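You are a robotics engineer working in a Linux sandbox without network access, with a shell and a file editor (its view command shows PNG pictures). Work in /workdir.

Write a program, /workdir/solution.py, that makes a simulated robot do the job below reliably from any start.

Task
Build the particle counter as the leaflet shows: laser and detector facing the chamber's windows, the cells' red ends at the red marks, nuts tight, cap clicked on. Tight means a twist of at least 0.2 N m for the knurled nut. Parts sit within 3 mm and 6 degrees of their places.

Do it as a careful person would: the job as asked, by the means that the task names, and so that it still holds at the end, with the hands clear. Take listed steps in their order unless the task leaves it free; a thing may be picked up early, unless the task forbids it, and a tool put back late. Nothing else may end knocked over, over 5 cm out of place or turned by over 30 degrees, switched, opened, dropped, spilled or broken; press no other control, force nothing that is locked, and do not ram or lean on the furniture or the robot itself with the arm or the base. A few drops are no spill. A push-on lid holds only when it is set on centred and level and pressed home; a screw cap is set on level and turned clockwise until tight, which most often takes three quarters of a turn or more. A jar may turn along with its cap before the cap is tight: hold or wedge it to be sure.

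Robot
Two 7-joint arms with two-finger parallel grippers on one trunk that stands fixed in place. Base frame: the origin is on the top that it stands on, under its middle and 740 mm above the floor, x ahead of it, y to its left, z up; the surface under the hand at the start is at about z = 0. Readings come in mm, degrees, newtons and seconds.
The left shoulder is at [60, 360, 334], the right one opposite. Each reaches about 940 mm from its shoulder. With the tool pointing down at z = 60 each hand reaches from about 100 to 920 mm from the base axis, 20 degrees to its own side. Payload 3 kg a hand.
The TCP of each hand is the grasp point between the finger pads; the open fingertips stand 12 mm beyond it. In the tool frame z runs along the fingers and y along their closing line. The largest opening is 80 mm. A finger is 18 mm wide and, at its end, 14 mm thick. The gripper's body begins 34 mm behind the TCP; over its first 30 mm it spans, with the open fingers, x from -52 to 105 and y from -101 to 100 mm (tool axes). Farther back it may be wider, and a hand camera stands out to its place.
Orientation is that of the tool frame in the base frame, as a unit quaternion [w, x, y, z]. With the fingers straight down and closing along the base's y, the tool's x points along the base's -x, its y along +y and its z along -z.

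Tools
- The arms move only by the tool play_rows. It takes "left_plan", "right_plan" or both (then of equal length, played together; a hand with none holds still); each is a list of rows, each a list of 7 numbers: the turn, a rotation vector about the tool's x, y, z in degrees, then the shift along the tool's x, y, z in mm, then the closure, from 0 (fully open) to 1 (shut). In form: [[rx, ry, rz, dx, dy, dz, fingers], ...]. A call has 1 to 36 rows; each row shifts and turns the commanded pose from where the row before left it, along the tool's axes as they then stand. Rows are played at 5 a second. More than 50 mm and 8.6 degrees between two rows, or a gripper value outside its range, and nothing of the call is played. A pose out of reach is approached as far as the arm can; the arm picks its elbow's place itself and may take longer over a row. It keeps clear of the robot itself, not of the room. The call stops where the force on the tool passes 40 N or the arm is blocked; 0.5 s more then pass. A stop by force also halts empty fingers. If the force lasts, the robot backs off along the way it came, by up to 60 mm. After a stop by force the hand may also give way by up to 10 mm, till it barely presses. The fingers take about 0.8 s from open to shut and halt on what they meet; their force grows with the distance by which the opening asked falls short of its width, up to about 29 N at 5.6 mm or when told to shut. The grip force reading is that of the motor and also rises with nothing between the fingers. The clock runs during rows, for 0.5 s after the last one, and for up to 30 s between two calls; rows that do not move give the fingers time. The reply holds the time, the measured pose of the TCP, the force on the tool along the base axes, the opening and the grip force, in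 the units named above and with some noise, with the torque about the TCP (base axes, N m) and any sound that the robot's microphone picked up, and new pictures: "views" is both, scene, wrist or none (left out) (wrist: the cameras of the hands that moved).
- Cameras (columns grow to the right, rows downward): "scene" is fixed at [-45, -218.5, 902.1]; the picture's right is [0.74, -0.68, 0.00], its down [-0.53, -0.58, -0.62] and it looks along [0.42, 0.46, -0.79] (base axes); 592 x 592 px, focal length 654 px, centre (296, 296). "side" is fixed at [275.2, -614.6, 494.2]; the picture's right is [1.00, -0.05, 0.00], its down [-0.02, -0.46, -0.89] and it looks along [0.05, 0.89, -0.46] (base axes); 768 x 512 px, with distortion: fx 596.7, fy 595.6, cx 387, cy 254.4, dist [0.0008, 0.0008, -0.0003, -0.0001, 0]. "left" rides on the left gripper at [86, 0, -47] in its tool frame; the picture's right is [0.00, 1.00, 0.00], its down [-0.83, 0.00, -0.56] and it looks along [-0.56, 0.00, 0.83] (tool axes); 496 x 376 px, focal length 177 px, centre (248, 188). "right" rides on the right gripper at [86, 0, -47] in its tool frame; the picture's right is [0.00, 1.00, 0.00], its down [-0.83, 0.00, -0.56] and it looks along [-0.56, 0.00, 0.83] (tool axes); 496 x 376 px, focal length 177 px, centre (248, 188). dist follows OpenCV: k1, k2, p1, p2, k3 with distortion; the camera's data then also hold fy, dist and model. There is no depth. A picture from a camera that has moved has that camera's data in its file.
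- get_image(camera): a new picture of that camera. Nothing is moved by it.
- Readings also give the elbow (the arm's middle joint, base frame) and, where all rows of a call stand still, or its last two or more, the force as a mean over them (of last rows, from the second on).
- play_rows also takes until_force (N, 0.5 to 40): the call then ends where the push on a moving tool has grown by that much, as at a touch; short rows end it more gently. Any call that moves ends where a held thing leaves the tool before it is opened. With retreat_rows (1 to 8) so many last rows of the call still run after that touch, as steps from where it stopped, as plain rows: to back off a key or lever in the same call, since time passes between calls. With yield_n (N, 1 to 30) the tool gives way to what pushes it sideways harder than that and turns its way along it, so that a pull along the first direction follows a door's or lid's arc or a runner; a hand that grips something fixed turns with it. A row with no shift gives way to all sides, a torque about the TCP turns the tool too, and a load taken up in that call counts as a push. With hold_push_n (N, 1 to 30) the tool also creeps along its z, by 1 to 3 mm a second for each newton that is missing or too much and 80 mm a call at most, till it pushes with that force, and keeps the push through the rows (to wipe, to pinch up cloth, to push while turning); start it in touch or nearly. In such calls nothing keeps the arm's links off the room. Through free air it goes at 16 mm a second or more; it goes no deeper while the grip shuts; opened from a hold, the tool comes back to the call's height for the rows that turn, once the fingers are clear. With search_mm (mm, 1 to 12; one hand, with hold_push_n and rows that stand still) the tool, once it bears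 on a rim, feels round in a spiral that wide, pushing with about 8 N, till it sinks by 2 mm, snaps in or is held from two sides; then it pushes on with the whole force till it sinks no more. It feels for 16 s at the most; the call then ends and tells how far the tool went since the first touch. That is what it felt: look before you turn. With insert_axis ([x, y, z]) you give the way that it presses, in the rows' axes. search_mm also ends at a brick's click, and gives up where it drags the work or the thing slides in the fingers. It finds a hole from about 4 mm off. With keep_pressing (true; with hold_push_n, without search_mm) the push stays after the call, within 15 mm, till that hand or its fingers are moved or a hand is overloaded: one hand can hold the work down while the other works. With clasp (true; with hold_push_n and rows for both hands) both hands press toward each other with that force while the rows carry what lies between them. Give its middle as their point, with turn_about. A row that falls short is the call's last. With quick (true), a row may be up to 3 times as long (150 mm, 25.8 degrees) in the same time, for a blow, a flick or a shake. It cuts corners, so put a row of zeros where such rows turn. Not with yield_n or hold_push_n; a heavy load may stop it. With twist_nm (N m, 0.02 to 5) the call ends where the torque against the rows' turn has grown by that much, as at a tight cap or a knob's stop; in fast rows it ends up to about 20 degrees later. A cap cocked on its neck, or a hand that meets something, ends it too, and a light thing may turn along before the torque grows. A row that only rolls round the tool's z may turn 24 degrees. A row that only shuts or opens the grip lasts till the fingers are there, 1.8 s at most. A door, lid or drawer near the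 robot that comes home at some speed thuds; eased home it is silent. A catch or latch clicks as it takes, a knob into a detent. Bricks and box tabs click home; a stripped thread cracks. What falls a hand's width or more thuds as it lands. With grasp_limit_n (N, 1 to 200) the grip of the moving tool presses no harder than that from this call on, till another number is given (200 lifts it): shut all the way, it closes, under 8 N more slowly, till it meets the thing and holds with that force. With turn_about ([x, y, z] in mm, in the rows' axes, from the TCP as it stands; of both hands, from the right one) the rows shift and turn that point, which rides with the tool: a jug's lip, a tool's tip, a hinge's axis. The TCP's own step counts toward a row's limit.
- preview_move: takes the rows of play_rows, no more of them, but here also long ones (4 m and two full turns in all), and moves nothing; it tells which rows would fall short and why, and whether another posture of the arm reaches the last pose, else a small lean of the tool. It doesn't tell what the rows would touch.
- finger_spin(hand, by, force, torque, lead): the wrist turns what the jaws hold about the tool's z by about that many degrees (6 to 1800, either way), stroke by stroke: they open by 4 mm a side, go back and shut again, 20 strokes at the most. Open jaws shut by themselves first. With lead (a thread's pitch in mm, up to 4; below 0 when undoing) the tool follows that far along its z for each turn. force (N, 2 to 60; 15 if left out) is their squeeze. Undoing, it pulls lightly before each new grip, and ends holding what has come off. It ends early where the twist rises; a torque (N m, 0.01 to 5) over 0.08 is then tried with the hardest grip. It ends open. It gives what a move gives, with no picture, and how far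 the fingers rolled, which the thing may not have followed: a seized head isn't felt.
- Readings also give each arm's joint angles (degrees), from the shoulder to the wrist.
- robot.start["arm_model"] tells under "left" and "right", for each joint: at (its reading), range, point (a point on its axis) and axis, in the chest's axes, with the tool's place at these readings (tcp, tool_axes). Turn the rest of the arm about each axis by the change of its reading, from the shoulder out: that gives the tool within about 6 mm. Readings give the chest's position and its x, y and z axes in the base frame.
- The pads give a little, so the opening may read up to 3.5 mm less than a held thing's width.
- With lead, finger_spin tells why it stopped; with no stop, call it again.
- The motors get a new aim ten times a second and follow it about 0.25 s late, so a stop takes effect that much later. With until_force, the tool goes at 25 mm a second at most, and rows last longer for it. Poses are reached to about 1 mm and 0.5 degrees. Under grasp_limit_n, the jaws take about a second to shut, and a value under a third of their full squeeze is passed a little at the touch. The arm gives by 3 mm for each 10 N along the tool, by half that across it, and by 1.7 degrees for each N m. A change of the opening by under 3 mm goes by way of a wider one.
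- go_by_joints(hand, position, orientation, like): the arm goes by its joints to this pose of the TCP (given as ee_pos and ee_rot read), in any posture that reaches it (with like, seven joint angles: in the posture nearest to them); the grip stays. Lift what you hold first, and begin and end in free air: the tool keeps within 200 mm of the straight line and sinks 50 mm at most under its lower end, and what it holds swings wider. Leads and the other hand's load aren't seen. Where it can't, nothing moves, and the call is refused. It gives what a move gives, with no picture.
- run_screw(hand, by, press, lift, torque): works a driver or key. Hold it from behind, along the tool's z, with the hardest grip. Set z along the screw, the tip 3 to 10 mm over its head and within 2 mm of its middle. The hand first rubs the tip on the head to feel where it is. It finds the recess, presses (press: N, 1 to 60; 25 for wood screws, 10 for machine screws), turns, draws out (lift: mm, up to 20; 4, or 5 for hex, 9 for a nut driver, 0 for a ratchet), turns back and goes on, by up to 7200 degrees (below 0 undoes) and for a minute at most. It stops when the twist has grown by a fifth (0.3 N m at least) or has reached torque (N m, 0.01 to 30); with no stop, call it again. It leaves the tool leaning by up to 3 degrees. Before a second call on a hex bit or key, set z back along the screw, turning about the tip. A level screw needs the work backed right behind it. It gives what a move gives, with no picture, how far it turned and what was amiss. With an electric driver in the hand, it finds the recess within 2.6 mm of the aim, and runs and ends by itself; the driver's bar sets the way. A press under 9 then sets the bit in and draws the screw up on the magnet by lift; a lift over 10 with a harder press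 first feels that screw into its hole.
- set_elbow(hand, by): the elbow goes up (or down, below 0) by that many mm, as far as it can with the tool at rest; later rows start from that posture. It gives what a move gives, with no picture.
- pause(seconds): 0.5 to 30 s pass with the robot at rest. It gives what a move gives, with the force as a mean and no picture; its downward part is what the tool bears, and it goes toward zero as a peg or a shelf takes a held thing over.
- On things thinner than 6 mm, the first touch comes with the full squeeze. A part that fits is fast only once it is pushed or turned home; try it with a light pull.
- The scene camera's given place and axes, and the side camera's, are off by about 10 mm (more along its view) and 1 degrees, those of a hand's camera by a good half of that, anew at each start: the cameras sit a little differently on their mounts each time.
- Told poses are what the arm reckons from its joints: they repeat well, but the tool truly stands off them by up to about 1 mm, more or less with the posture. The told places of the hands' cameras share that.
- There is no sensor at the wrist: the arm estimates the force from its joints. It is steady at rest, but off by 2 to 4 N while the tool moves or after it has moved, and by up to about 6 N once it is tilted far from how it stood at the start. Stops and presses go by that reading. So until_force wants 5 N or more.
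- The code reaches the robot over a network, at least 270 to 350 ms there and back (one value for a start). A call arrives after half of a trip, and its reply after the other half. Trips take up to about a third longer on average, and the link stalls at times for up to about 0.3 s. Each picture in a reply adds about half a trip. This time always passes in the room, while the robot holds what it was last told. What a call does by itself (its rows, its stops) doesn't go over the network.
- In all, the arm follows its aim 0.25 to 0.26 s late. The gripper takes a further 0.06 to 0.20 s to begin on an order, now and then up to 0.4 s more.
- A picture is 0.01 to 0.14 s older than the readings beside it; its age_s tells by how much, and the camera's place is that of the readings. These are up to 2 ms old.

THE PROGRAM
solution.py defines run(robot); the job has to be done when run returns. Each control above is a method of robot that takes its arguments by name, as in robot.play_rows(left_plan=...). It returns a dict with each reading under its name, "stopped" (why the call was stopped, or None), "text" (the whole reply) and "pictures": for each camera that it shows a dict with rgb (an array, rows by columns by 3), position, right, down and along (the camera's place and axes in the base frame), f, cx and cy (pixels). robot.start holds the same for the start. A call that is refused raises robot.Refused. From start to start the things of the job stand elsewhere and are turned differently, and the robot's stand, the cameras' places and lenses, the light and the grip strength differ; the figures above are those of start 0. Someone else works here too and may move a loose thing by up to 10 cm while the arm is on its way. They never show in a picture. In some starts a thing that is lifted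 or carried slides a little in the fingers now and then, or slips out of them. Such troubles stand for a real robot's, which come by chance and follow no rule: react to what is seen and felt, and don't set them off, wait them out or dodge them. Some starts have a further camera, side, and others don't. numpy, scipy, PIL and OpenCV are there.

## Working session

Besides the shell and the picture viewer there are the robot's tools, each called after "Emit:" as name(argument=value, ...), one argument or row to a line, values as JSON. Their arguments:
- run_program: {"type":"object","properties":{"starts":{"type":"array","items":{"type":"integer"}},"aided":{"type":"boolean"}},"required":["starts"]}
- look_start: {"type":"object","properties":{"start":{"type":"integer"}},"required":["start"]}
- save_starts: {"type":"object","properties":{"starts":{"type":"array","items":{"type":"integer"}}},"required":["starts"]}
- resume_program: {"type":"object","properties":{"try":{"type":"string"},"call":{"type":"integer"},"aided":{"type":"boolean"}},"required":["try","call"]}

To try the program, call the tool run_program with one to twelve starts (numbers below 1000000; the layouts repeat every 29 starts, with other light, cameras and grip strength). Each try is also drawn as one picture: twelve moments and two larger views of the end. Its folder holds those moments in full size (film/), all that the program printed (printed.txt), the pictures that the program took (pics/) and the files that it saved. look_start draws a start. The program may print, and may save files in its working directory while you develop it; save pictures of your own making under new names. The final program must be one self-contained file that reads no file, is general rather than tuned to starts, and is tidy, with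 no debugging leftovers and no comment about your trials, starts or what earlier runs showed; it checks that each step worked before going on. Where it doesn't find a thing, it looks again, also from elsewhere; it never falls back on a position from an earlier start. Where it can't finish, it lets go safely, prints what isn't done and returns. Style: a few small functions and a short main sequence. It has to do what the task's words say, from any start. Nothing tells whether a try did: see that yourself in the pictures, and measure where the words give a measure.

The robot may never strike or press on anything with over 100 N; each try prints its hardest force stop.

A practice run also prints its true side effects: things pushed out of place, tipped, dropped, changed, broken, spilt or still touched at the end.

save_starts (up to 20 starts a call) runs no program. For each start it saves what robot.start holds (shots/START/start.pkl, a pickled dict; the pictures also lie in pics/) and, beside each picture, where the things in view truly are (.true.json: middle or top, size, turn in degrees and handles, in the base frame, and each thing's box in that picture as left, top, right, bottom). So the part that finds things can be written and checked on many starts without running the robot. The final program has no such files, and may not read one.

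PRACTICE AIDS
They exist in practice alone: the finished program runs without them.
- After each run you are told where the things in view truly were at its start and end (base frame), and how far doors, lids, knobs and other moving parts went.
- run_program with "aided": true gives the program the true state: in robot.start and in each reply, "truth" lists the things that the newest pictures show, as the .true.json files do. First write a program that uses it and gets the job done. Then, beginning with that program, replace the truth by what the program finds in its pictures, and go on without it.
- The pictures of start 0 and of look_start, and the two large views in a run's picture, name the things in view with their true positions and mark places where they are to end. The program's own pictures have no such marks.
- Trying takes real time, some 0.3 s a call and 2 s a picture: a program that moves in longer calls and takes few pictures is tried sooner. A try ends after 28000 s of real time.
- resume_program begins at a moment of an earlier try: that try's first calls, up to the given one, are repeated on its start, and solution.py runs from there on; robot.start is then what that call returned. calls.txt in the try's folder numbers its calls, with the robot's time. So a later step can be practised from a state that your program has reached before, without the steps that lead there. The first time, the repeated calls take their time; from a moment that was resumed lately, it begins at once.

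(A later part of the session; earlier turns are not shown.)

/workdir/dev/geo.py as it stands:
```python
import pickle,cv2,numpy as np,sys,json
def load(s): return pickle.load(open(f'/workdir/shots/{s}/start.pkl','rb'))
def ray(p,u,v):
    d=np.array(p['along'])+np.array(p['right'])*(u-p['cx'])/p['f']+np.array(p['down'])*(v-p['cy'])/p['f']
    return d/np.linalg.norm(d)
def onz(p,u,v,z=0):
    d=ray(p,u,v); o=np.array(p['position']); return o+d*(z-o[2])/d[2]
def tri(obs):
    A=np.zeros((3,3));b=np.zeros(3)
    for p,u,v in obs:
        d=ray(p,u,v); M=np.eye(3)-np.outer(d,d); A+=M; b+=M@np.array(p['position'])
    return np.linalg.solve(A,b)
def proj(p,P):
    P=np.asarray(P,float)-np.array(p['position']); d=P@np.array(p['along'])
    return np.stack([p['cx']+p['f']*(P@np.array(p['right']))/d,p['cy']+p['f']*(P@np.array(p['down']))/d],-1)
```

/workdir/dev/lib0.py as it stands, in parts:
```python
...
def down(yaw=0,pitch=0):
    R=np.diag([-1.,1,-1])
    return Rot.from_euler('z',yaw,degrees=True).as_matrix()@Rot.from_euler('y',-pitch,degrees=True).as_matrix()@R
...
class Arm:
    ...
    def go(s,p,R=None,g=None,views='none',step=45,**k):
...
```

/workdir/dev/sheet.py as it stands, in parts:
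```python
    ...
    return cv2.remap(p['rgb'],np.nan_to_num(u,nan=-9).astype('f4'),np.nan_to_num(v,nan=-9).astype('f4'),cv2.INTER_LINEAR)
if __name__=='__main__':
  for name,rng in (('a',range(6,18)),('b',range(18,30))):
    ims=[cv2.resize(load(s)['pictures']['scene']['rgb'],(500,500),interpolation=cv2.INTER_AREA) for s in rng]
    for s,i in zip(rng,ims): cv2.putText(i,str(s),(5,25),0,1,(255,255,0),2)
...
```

View /workdir/v/l1.png

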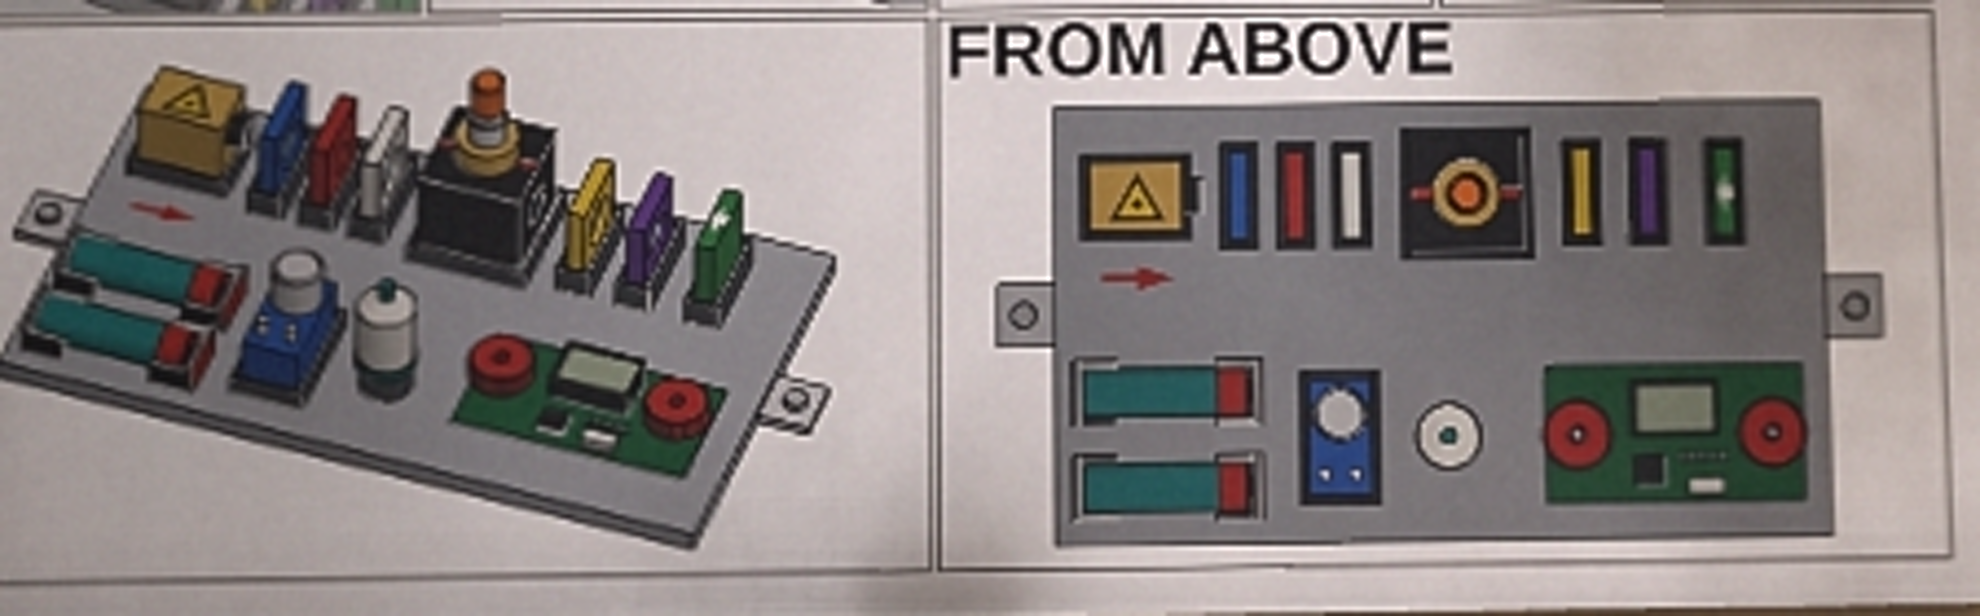

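View /workdir/v/l3.png

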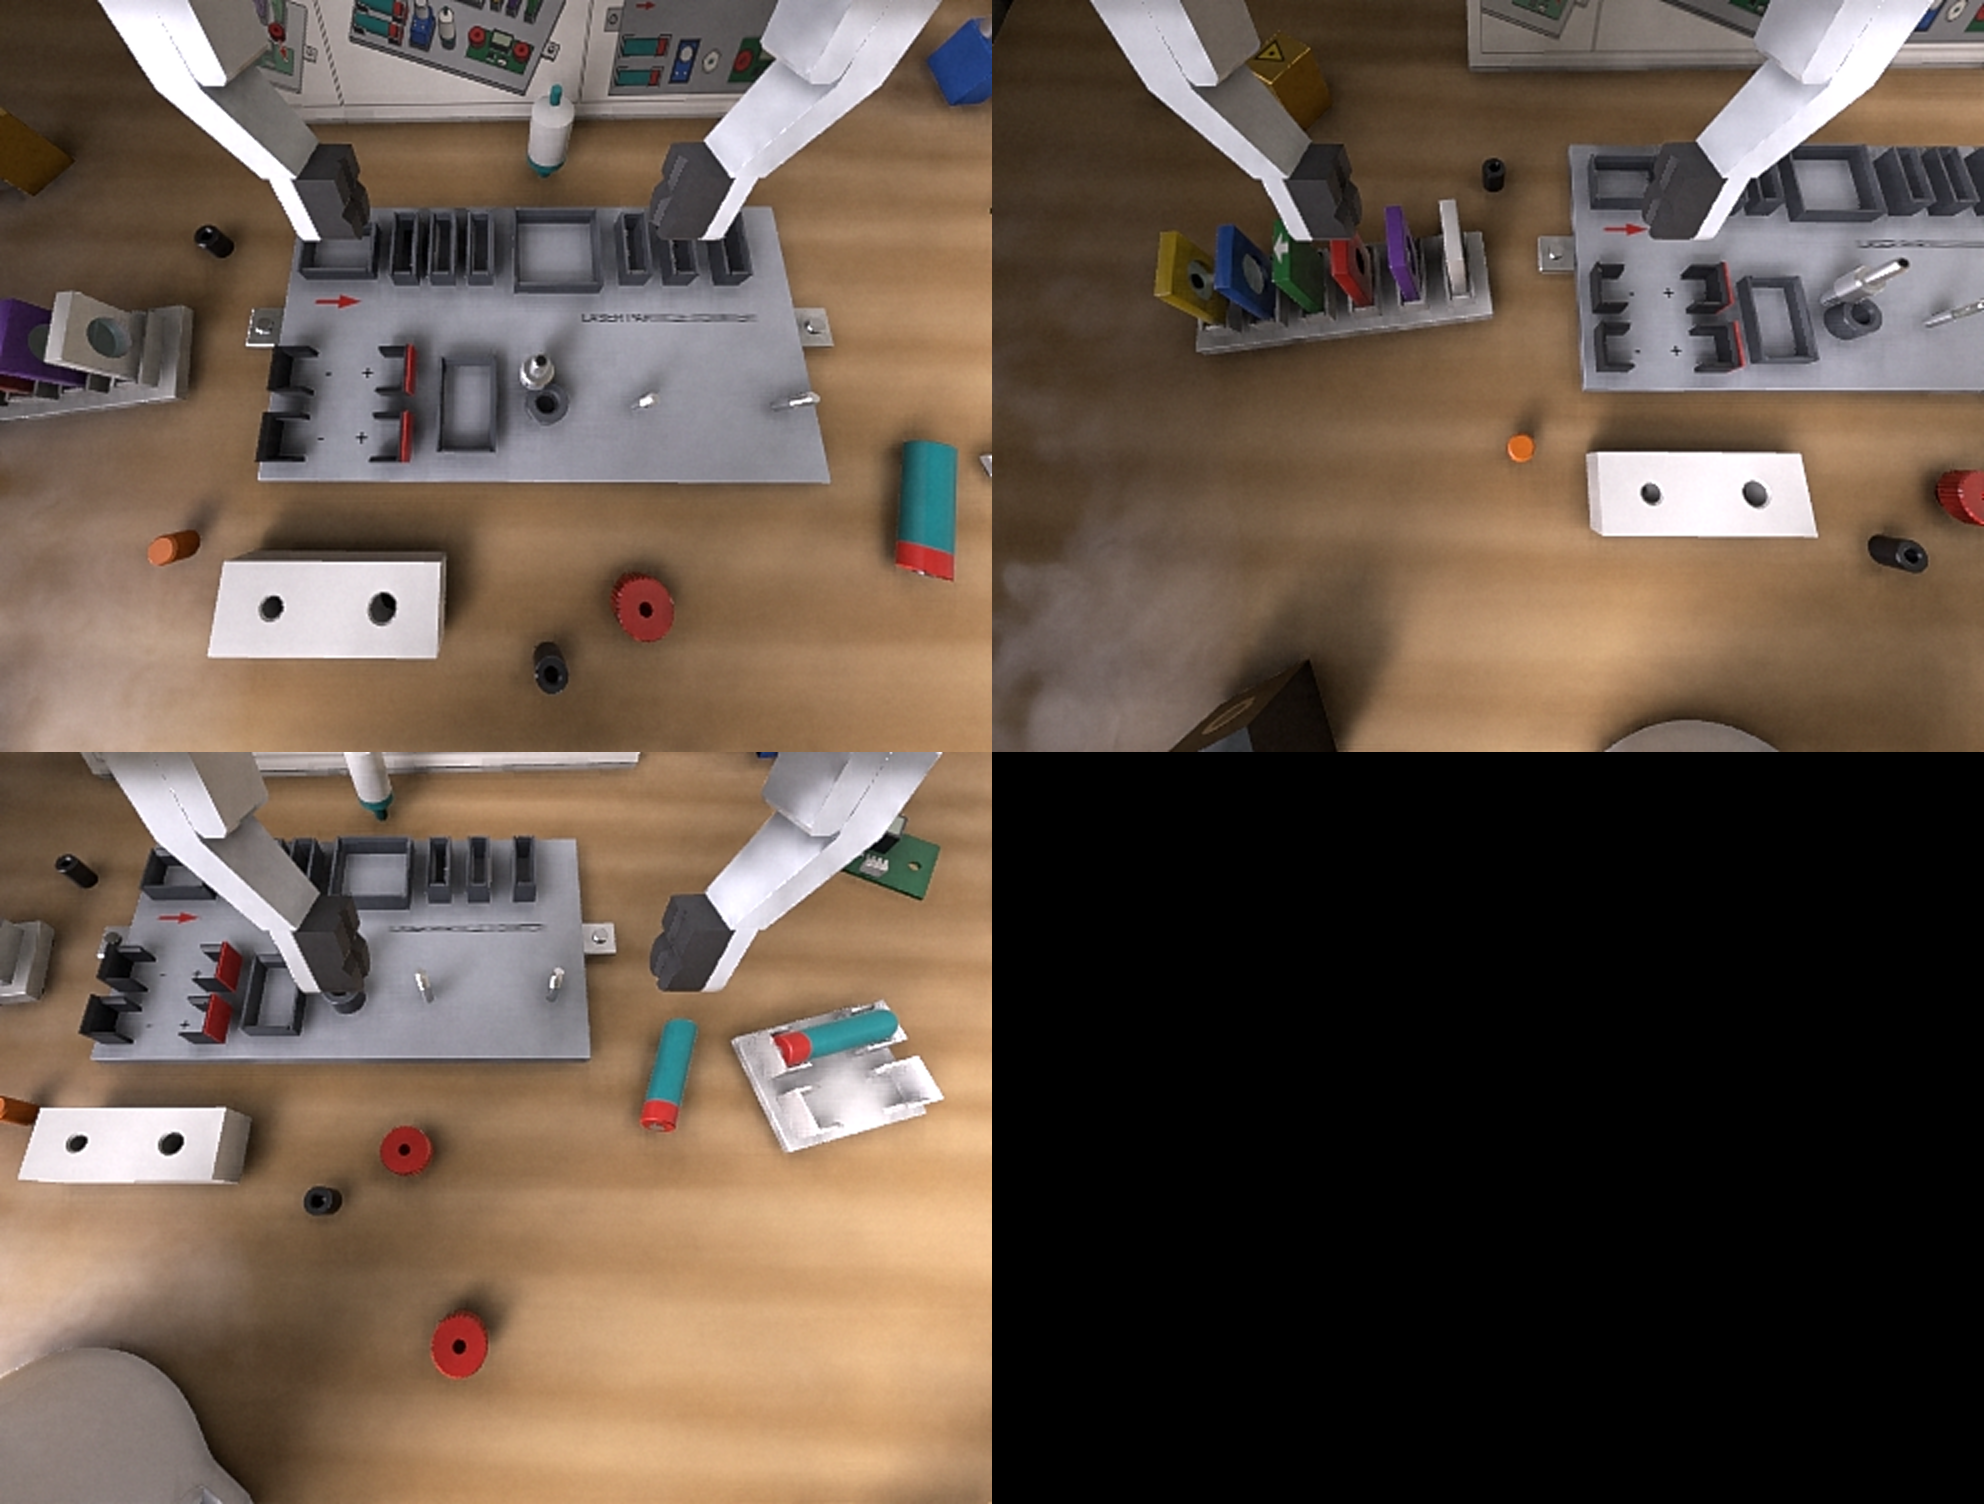

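```bash
cd /workdir; cat > dev/ortho.py <<'E'
import sys; sys.path.insert(0,'/workdir/dev')
from geo import *
def ortho(p,x0=-100,x1=700,y0=-600,y1=800,sc=1.0,z=0,grid=True):
    ys=np.arange(y1,y0,-1/sc); xs=np.arange(x1,x0,-1/sc)
    Y,X=np.meshgrid(ys,xs)
    P=np.stack([X,Y,np.full_like(X,z)],-1)-np.array(p['position'])
    d=P@np.array(p['along']); d=np.where(d>1,d,np.nan)
    u=p['cx']+p['f']*(P@np.array(p['right']))/d-.5; v=p['cy']+p['f']*(P@np.array(p['down']))/d-.5
    im=cv2.remap(np.ascontiguousarray(p['rgb']),np.nan_to_num(u,nan=-9).astype('f4'),np.nan_to_num(v,nan=-9).astype('f4'),cv2.INTER_CUBIC)
    if grid:
        for x in range(int(np.ceil(x0/100))*100,x1,100):
            for y in range(int(np.ceil(y0/100))*100,y1,100):
                c=(int((y1-y)*sc),int((x1-x)*sc)); cv2.drawMarker(im,c,(0,255,255),0,7)
                if x==0 or y==0: cv2.putText(im,f'{x+y}',(c[0]+4,c[1]-4),0,0.45,(0,255,255),1)
    return im
if __name__=='__main__':
    ims=[ortho(load(int(s))['pictures']['scene'],sc=0.9) for s in sys.argv[1:]]
    cv2.imwrite('/workdir/v/o.png',np.vstack(ims)[...,::-1])
E
python3 dev/ortho.py 19 13
```

```text
(no output)
```

View /workdir/v/o.png

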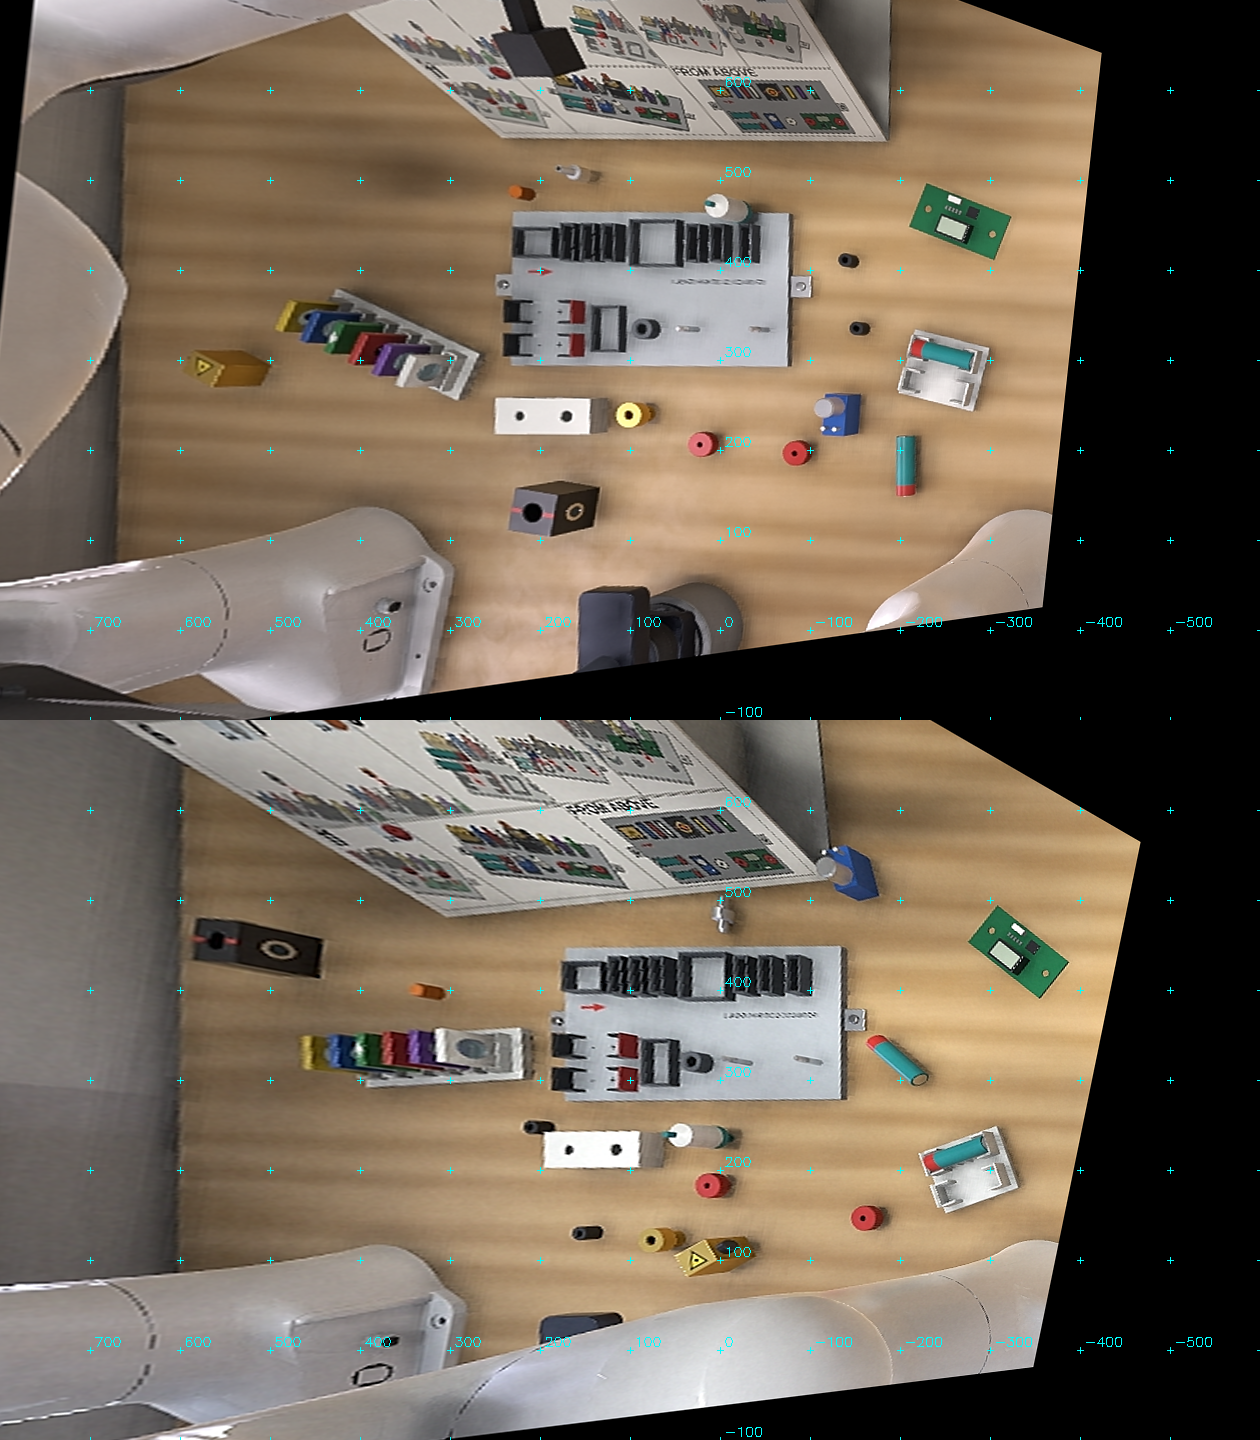

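```bash
cd /workdir; cat dev/lib0.py > solution.py; cat >> solution.py <<'E'
S={}
def keep(name,r,h):
    S[name]=dict(pic=r['pictures'][h],pos=r[h+'_ee_pos'],rot=r[h+'_ee_rot'],w=r[h+'_grip_width'],h=h,q=r[h+'_joint angles'])
def aim(A,name,target,dist,yaw,pitch,off=0):
    R=down(yaw,pitch)
    al=R@np.array([-0.5618,0,0.8273]); dn=R@np.array([-0.8273,0,-0.5618])
    d=al*np.cos(np.radians(off))-dn*np.sin(np.radians(off))
    c=np.array(target)-d*dist
    p=c-R@np.array([86,0,-47.])
    if np.linalg.norm(p[:2]-A.p[:2])>60 or abs(np.trace(R.T@A.R)-3)>0.5:
        A.go([A.p[0],A.p[1],max(A.p[2],150)])
        A.go([p[0],p[1],max(p[2],150)],R)
    assert p[2]>75,(name,p)
    A.go(p,R)
    r=A.go(p,R,views='wrist'); keep(name,r,A.h)
def run(robot):
    L=Arm(robot,'left'); Rr=Arm(robot,'right')
    Rr.go([350,-400,300])
    L.go([400,200,300])
    aim(L,'b0',(385,50,8),220,0,-20,10)
    aim(L,'b1',(385,50,8),220,-60,0,20)
    aim(L,'b2',(385,50,8),220,-120,0,20)
    aim(L,'b3',(385,50,8),220,60,0,20)
    aim(L,'b4',(385,50,8),300,0,0,20)
    for i,y in enumerate((150,80,10,-50)):
        aim(L,f'top{i}',(430,y,8),150,0,-10,24)
    for i,y in enumerate((-50,10,80,150)):
        aim(L,f'bot{i}',(335,y,8),140,0,0,34)
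    aim(L,'side0',(400,120,8),160,0,25,20)
    aim(L,'side1',(400,10,8),160,0,25,20)
    aim(L,'jet',(493,117,20),130,-70,25,25)
    aim(L,'jet2',(493,117,20),130,-70,0,25)
    aim(L,'cap',(480,200,8),130,0,20,25)
    aim(L,'sleeve',(235,58,12),120,0,25,25)
    aim(L,'sleeve2',(235,58,12),125,0,0,30)
    aim(L,'chamber',(135,134,23),135,-130,25,25)
    aim(L,'chamber2',(135,134,23),130,-100,0,30)
    aim(L,'rack',(310,320,31),140,60,20,25)
    aim(L,'rack2',(310,320,31),130,-25,0,30)
    aim(L,'rack3',(310,320,31),140,-90,20,25)
    aim(L,'laser',(284,494,18),125,-80,25,25)
    aim(L,'laser2',(284,494,18),125,-27,0,30)
    L.go([300,450,300],down())
    aim(Rr,'rb0',(385,50,8),220,0,-20,10)
    aim(Rr,'rb1',(385,50,8),220,60,0,20)
    aim(Rr,'rb2',(385,50,8),220,120,0,20)
    aim(Rr,'rb3',(385,50,8),220,-60,0,20)
    aim(Rr,'capsule',(453,-57,36),130,60,25,25)
    aim(Rr,'board',(452,-285,5),130,-20,0,32)
    aim(Rr,'board2',(452,-285,5),125,20,25,25)
    aim(Rr,'spacer',(329,-178,7),125,0,25,25)
    aim(Rr,'pump',(236,-163,22),125,60,25,25)
    aim(Rr,'pump2',(236,-163,22),125,0,0,32)
    aim(Rr,'nut',(197,-112,6),125,90,25,25)
    aim(Rr,'cell',(180,-231,9),125,90,0,32)
    aim(Rr,'tray',(285,-274,9),130,0,20,28)
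    Rr.go([350,-250,250],down(0,0))
    for g in (0,.25,.5,.75,1):
        Rr.go(Rr.p,g=g); keep(f'g{g}',Rr.go(Rr.p,views='wrist'),'right')
    pickle.dump(S,open('S.pkl','wb'))
E
```

```text
(no output)
```

Emit:
run_program(
  starts=[19],
)

```text
start 19: the program ran to its end; ended at 254 s after 162 calls; force stops 0; side effects: none; picture: runs/004_start19/film.png
truly, at the start (base frame, mm): focusing lens middle [326.0, 358.0, 31.0], turned -115.0 degrees; aperture plate middle [304.0, 309.0, 31.0], turned -115.0 degrees; shaping lens middle [281.0, 259.0, 31.0], turned -115.0 degrees; beam stop middle [337.0, 382.0, 31.0], turned -115.0 degrees; collecting lens middle [292.0, 284.0, 31.0], turned -115.0 degrees; detector plate middle [315.0, 333.0, 31.0], turned -115.0 degrees; laser module middle [284.0, 494.0, 18.0], turned 63.0 degrees; scattering chamber middle [135.0, 134.0, 23.0], turned 81.0 degrees; sheath sleeve middle [235.0, 58.0, 12.0], turned 57.0 degrees; sample jet middle [493.0, 117.0, 20.0], turned 9.0 degrees; exhaust capsule middle [453.0, -57.0, 36.0], turned -17.0 degrees; air pump middle [236.0, -163.0, 22.0], turned -94.0 degrees; battery cell middle [180.0, -231.0, 9.0], turned -179.0 degrees; battery cell middle [302.0, -274.0, 16.0], turned 76.0 degrees; spacer sleeve middle [329.0, -178.0, 7.0], turned 122.0 degrees; spacer sleeve middle [403.0, -165.0, 7.0], turned 40.0 degrees
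truly, at the end (base frame, mm): focusing lens middle [326.0, 358.0, 31.0], turned -115.0 degrees; aperture plate middle [304.0, 309.0, 31.0], turned -115.0 degrees; shaping lens middle [281.0, 259.0, 31.0], turned -115.0 degrees; beam stop middle [337.0, 382.0, 31.0], turned -115.0 degrees; collecting lens middle [292.0, 284.0, 31.0], turned -115.0 degrees; detector plate middle [315.0, 333.0, 31.0], turned -115.0 degrees; laser module middle [284.0, 494.0, 18.0], turned 63.0 degrees; scattering chamber middle [135.0, 134.0, 23.0], turned 81.0 degrees; sheath sleeve middle [235.0, 58.0, 12.0], turned 57.0 degrees; sample jet middle [493.0, 117.0, 20.0], turned 9.0 degrees; exhaust capsule middle [453.0, -57.0, 36.0], turned -17.0 degrees; air pump middle [236.0, -163.0, 22.0], turned -94.0 degrees; battery cell middle [180.0, -231.0, 9.0], turned -179.0 degrees; battery cell middle [302.0, -274.0, 16.0], turned 76.0 degrees; spacer sleeve middle [329.0, -178.0, 7.0], turned 122.0 degrees; spacer sleeve middle [403.0, -165.0, 7.0], turned 40.0 degrees
-33.89  40.54] [19.48 -1.76 45.19] None
right t 214.1 want [ 249.8 -139.1  150. ] err [ 90.71 -35.89  40.6 ] [19.52 -1.68 44.95] None
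right t 216.8 want [ 317.2 -163.   150. ] err [ 49.35 -78.    38.3 ] [-2.48  0.71 49.02] None
right t 218.0 want [ 317.2 -163.    99.9] err [ 49.95 -76.4   38.19] [-2.36  0.59 49.17] None
right t 219.1 want [ 317.2 -163.    99.9] err [ 49.95 -76.5   38.49] [-2.36  0.59 49.28] None
right t 220.6 want [ 317.2 -163.   150. ] err [ 49.15 -78.8   38.4 ] [-2.25  0.47 49.28] None
right t 223.8 want [197.  -84.4 150. ] err [150.5  -14.28  43.2 ] [20.16 -2.01 44.58] None
right t 225.8 want [197.  -84.4 103.2] err [150.7  -12.48  43.44] [20.2  -2.36 44.8 ] None
right t 227.0 want [197.  -84.4 103.2] err [150.6  -12.48  43.64] [20.2  -2.19 44.81] None
right t 228.4 want [197.  -84.4 150. ] err [150.7  -13.98  44.3 ] [20.2  -2.19 44.81] None
right t 230.2 want [ 180.  -149.8  150. ] err [106.6   20.85  41.7 ] [-0.5  -2.67 49.13] None
right t 231.4 want [ 180.  -149.8   86.9] err [107.6   23.15  41.89] [-0.58 -2.09 49.03] None
right t 232.6 want [ 180.  -149.8   86.9] err [107.8   23.25  41.89] [-0.5  -2.34 49.14] None
right t 234.0 want [ 180.  -149.8  150. ] err [107.9   20.15  42.6 ] [-0.5  -2.34 49.14] None
right t 238.2 want [ 324.5 -274.   150. ] err [-35.93  66.5   38.7 ] [ 0.98 11.28 -3.67] None
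right t 239.2 want [ 324.5 -274.   110.9] err [-36.23  67.1   75.09] [ 0.85 11.28 -3.76] None
right t 240.3 want [ 324.5 -274.   110.9] err [-36.13  67.    75.19] [ 0.85 11.28 -3.76] None
right t 242.0 want [ 350. -250.  250.] err [-33.3  60.3   9.2] [ 2.18  2.87 -3.21] None
right t 243.0 want [ 350. -250.  250.] err [-33.4  60.5   9.3] [ 2.18  2.87 -3.21] None
right t 244.1 want [ 350. -250.  250.] err [-33.4  60.5   9.3] [ 2.18  2.87 -3.21] None
right t 245.6 want [ 350. -250.  250.] err [-33.4  60.5   9.3] [ 2.18  2.87 -3.21] None
right t 246.6 want [ 350. -250.  250.] err [-33.5  60.5   9.3] [ 2.18  2.87 -3.21] None
right t 248.0 want [ 350. -250.  250.] err [-33.5  60.4   9.2] [ 2.18  2.87 -3.21] None
right t 249.0 want [ 350. -250.  250.] err [-33.5  60.4   9.2] [ 2.18  2.87 -3.21] None
right t 250.4 want [ 350. -250.  250.] err [-33.5  60.4   9.2] [ 2.18  2.87 -3.21] None
right t 251.4 want [ 350. -250.  250.] err [-33.5  60.4   9.2] [ 2.18  2.87 -3.21] None
right t 252.8 want [ 350. -250.  250.] err [-33.5  60.4   9.1] [ 2.18  2.87 -3.21] None
right t 253.9 want [ 350. -250.  250.] err [-33.5  60.4   9.1] [ 2.18  2.87 -3.21] None
```

```bash
cd /workdir; ls runs/004_start19; python3 - <<'E'
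import re,numpy as np
for l in open('runs/004_start19/printed.txt'):
    m=re.search(r'err \[(.*?)\] \[(.*?)\]',l)
    e=np.array(m[1].split(),float); r=np.array(m[2].split(),float)
    t=float(l.split()[2])
    if np.abs(e).max()>1.5 and t<200 or 150<t<165: print(l.strip())
E
```

```text
S.pkl
calls.txt
film
film.png
pics
printed.txt
solution.py
left t 112.9 want [120.9 117.2 150. ] err [ 74.02 -24.98   0.2 ] [-10.75   4.79 -48.61] None
left t 113.9 want [120.9 117.2 128.4] err [ 70.42 -22.08   0.67] [-10.68   4.83 -48.79] None
left t 115.0 want [120.9 117.2 128.4] err [ 70.52 -22.18   0.67] [-10.56   5.42 -48.78] None
left t 117.0 want [121.7  58.6 105.7] err [111.09   2.86 -10.56] [  6.68  10.09 -48.86] None
left t 118.0 want [121.7  58.6 105.7] err [110.79   2.66 -10.56] [  6.74   9.83 -48.86] None
left t 119.3 want [121.7  58.6 150. ] err [117.49  -3.64 -11.4 ] [  6.73   9.66 -48.87] None
left t 122.5 want [324.3 344.8 150. ] err [-126.82 -106.49   20.6 ] [-13.33   7.07  28.18] None
left t 123.7 want [324.3 344.8 138.5] err [-127.42 -107.09   28.42] [-13.43   7.08  27.68] None
left t 124.8 want [324.3 344.8 138.5] err [-127.32 -107.29   28.42] [-13.49   7.18  27.69] None
left t 126.1 want [324.3 344.8 150. ] err [-123.42 -108.69   27.5 ] [-13.43   7.08  27.68] None
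left t 129.1 want [379.4 287.7 150. ] err [-152.76 -124.26    4.7 ] [ 5.42 22.82 22.01] None
left t 130.2 want [379.4 287.7 113.7] err [-166.36 -117.86    7.54] [ 5.3  22.84 21.86] None
left t 131.3 want [379.4 287.7 113.7] err [-166.26 -117.76    7.74] [ 5.39 22.71 21.75] None
left t 132.5 want [379.4 287.7 150. ] err [-153.16 -123.66    5.1 ] [ 4.97 22.44 21.61] None
left t 135.2 want [310.  291.4 150. ] err [-139.1  -101.37   31.1 ] [27.8   5.99 10.76] None
left t 136.3 want [310.  291.4 138.5] err [-139.   -101.17   42.52] [28.01  6.07 10.55] None
left t 137.3 want [310.  291.4 138.5] err [-139.   -101.17   42.52] [28.01  6.07 10.55] None
left t 138.6 want [310.  291.4 150. ] err [-135.3  -102.27   41.6 ] [27.98  6.08 10.46] None
left t 139.6 want [288.8 466.8 150. ] err [-113.99 -276.84   41.5 ] [31.82 12.9  18.63] None
left t 140.7 want [288.8 466.8 115.2] err [-115.09 -276.74   74.54] [31.82 12.9  18.63] None
left t 141.8 want [288.8 466.8 115.2] err [-114.99 -276.74   74.54] [31.82 12.9  18.63] None
left t 143.0 want [288.8 466.8 150. ] err [-103.39 -284.54   71.  ] [31.63 12.9  18.59] None
left t 145.9 want [352.5 459.1 150. ] err [-120.61 -313.19   44.6 ] [ 2.46 24.77 30.17] None
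left t 147.2 want [352.5 459.1  95.7] err [-139.01 -299.89   49.23] [ 2.58 24.75 30.32] None
left t 148.3 want [352.5 459.1  95.7] err [-138.91 -299.99   49.53] [ 2.58 24.75 30.32] None
left t 150.3 want [300. 450. 300.] err [ -65.  -325.    52.2] [-9.   22.8  30.39] None
right t 151.3 want [ 350. -400.  300.] err [ 0.   0.1 -0.3] [0. 0. 0.] None
right t 154.5 want [433.7  50.  153.8] err [-0.6  -0.5  -0.34] [0.09 0.04 0.13] None
right t 155.6 want [433.7  50.  153.8] err [-0.3  -0.7   0.06] [ 0.   -0.08  0.  ] None
right t 156.7 want [433.7  50.  153.8] err [-0.3  -0.7  -0.04] [ 0.   -0.08  0.  ] None
right t 157.9 want [433.7  50.  153.8] err [-0.3  -0.7   0.06] [ 0.   -0.08  0.  ] None
right t 161.3 want [401.1  77.8 174.3] err [-0.35 -0.31  0.1 ] [-0.14 -0.21 -0.  ] None
right t 162.5 want [401.1  77.8 174.3] err [-0.35 -0.31  0.1 ] [-0.1  -0.06 -0.1 ] None
right t 163.6 want [401.1  77.8 174.3] err [-0.35 -0.31  0.1 ] [-0.1  -0.06 -0.1 ] None
right t 164.8 want [401.1  77.8 174.3] err [-0.35 -0.31  0.1 ] [-0.1  -0.06 -0.1 ] None
right t 193.9 want [ 528.2 -312.7  150. ] err [-1.67 -0.88 -0.1 ] [-0.11  0.02  0.15] None
```

```bash
cd /workdir; cp runs/004_start19/S.pkl dev/S19.pkl; cat > dev/show.py <<'E'
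import sys,pickle,cv2,numpy as np
def grid(ims,n):
    h=max(i.shape[0] for i in ims); w=max(i.shape[1] for i in ims)
    ims=[np.pad(i,((0,h-i.shape[0]),(0,w-i.shape[1]),(0,0))) for i in ims]
    while len(ims)%n: ims.append(ims[0]*0)
    return np.vstack([np.hstack(ims[k:k+n]) for k in range(0,len(ims),n)])
if __name__=='__main__':
    S=pickle.load(open(sys.argv[1],'rb')); f=float(sys.argv[2]); n=int(sys.argv[3]); ims=[]
    for a in sys.argv[4:]:
        name,*c=a.split(':'); im=S[name]['pic']['rgb'][::-1,::-1]
        if c:
            x,y,w,h=map(int,c[0].split(',')); im=im[y-h//2:y+h//2,x-w//2:x+w//2]
        im=cv2.resize(np.ascontiguousarray(im),None,fx=f,fy=f,interpolation=cv2.INTER_CUBIC); cv2.putText(im,name,(3,14),0,.5,(255,255,0),1); ims.append(im)
    cv2.imwrite('/workdir/v/s.png',grid(ims,n)[...,::-1])
E
python3 dev/show.py dev/S19.pkl 2 2 top0 top2 bot2 side0
```

```text
(no output)
```

View /workdir/v/s.png

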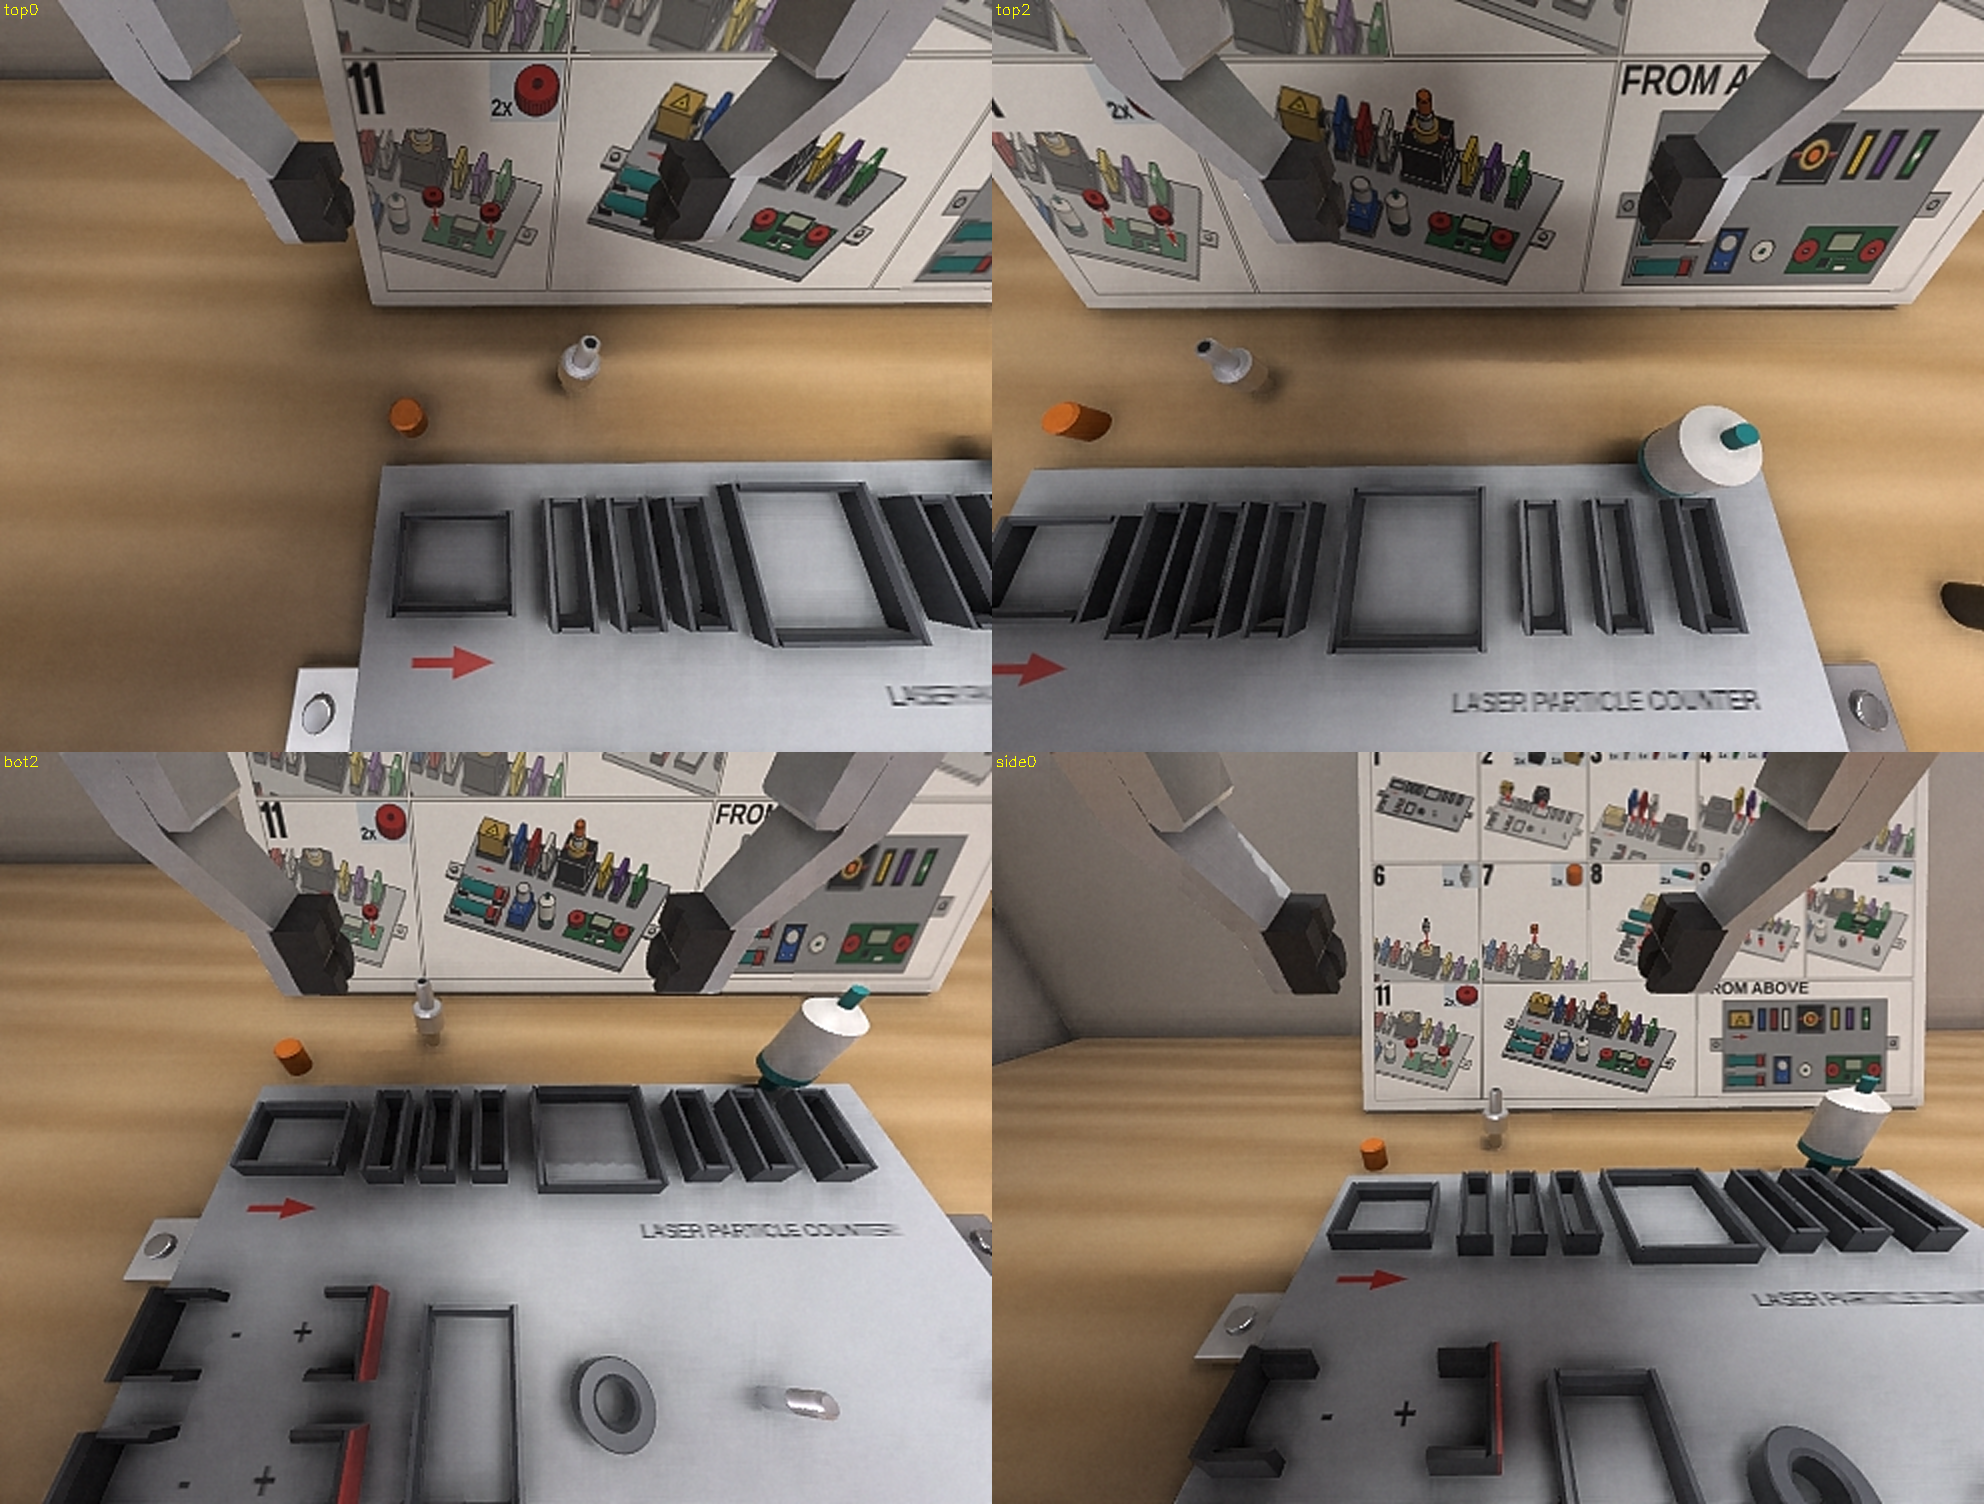

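```bash
cd /workdir; cat > dev/ba.py <<'E'
import sys,pickle,cv2,numpy as np,itertools
from scipy.spatial.transform import Rotation as Rot
from scipy.optimize import least_squares
def camRT(p): 
    R=np.array([p['right'],p['down'],p['along']]).T; U,_,V=np.linalg.svd(R); return U@V,np.array(p['position'],float)
def calib(pics,verbose=True,free=6):
    sift=cv2.SIFT_create(1500,contrastThreshold=0.02)
    F=[]
    for p in pics:
        g=cv2.cvtColor(cv2.resize(p['rgb'],None,fx=2,fy=2,interpolation=cv2.INTER_CUBIC),cv2.COLOR_RGB2GRAY)
        k,d=sift.detectAndCompute(g,None); F.append((np.array([(np.array(a.pt)+.25)/2 for a in k]),d))
    C=[camRT(p) for p in pics]; f=pics[0]['f']; M=[]
    for i,j in itertools.combinations(range(len(pics)),2):
        if np.linalg.norm(C[i][1]-C[j][1])<30: continue
        ms=cv2.BFMatcher().knnMatch(F[i][1],F[j][1],k=2)
        for a,b in ms:
            if a.distance<0.7*b.distance:
                u,v=F[i][0][a.queryIdx],F[j][0][a.trainIdx]
                if np.linalg.norm(u-v)>3: M.append((i,j,*u,*v))
    M=np.array(M); I=M[:,0].astype(int); J=M[:,1].astype(int)
    Rs=np.array([c[0] for c in C]); Ps=np.array([c[1] for c in C])
    def res(x):
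        x=np.r_[x,np.zeros(10-len(x))]
        dR=Rot.from_rotvec(x[:3],degrees=True).as_matrix(); R=Rs@dR; P=Ps+Rs@x[3:6]
        def ry(K,uv):
            n=(uv-[248+x[8],188+x[9]])/(f+x[6]); n=n*(1+x[7]*0.01*(n**2).sum(1,keepdims=True))
            d=np.einsum('nij,nj->ni',R[K],np.c_[n,np.ones(len(n))]); return d/np.linalg.norm(d,axis=1,keepdims=True)
        a,b=ry(I,M[:,2:4]),ry(J,M[:,4:6]); t=P[J]-P[I]; t/=np.linalg.norm(t,axis=1,keepdims=True)
        na,nb=np.cross(t,a),np.cross(t,b)
        return f*(na*b).sum(1)/np.sqrt((na**2).sum(1)+(nb**2).sum(1))
    x=np.zeros(free)
    for sc in (4,1,.4):
        r=least_squares(res,x,loss='cauchy',f_scale=sc); x=r.x
    e=res(x)
    if verbose: print(len(M),'inl',(abs(e)<.7).sum(),'med',np.median(abs(e)).round(3),x.round(2),'sd',(np.sqrt(np.diag(np.linalg.inv(r.jac.T@r.jac)))*.3).round(2))
    return x
if __name__=='__main__':
    S=pickle.load(open(sys.argv[1],'rb')); out={}
    for h in ('left','right'):
        pics=[s['pic'] for n,s in S.items() if s['h']==h and n[0]!='g']
        out[h]=calib(pics); calib(pics,free=8); calib(pics,free=10)
    pickle.dump(out,open(sys.argv[1].replace('.pkl','_cal.pkl'),'wb'))
    # nominal mount
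    v=[]
    for s in S.values():
        w,x,y,z=s['rot']; R=Rot.from_quat([x,y,z,w]).as_matrix(); Rc,pc=camRT(s['pic'])
        v.append(np.r_[R.T@(pc-s['pos']),(R.T@Rc).T.ravel()])
    print(np.mean(v,0).round(4),np.std(v,0).round(4))
E
time python3 dev/ba.py dev/S19.pkl
```

```text
18529 inl 9662 med 0.412 [ 0.52 -0.32  0.49  1.87 -0.88  3.2 ] sd [0.01 0.01 0.01 0.04 0.06 0.05]
18529 inl 9656 med 0.408 [ 0.47 -0.33  0.49  1.91 -1.12  2.72  0.5  -0.07] sd [0.01 0.01 0.01 0.04 0.07 0.08 0.08 0.02]
18529 inl 9655 med 0.409 [ 0.52 -0.37  0.5   1.77 -1.19  2.68  0.49 -0.07 -0.25 -0.21] sd [0.02 0.01 0.01 0.05 0.07 0.09 0.08 0.02 0.05 0.06]
4010 inl 2135 med 0.325 [ 0.21  0.42  0.08  3.2  -5.71  4.55] sd [0.01 0.02 0.01 0.11 0.14 0.12]
4010 inl 2135 med 0.326 [ 0.19  0.42  0.09  3.22 -5.83  4.13  0.16 -0.12] sd [0.02 0.02 0.01 0.11 0.15 0.14 0.09 0.04]
4010 inl 2136 med 0.321 [ 0.17  0.43  0.09  3.33 -5.85  4.07  0.23 -0.14  0.12  0.09] sd [0.03 0.02 0.01 0.13 0.15 0.14 0.1  0.05 0.1  0.12]
[ 8.55324e+01  2.35500e-01 -4.67427e+01  2.00000e-04  1.00000e+00
  2.00000e-04 -8.26700e-01  3.00000e-04 -5.62700e-01 -5.62700e-01
 -0.00000e+00  8.26700e-01] [5.629e-01 4.911e-01 5.103e-01 7.000e-04 0.000e+00 8.000e-04 5.000e-04
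 7.000e-04 7.000e-04 7.000e-04 9.000e-04 5.000e-04]
real	0m38.190s
user	1m6.470s
sys	0m1.158s
```

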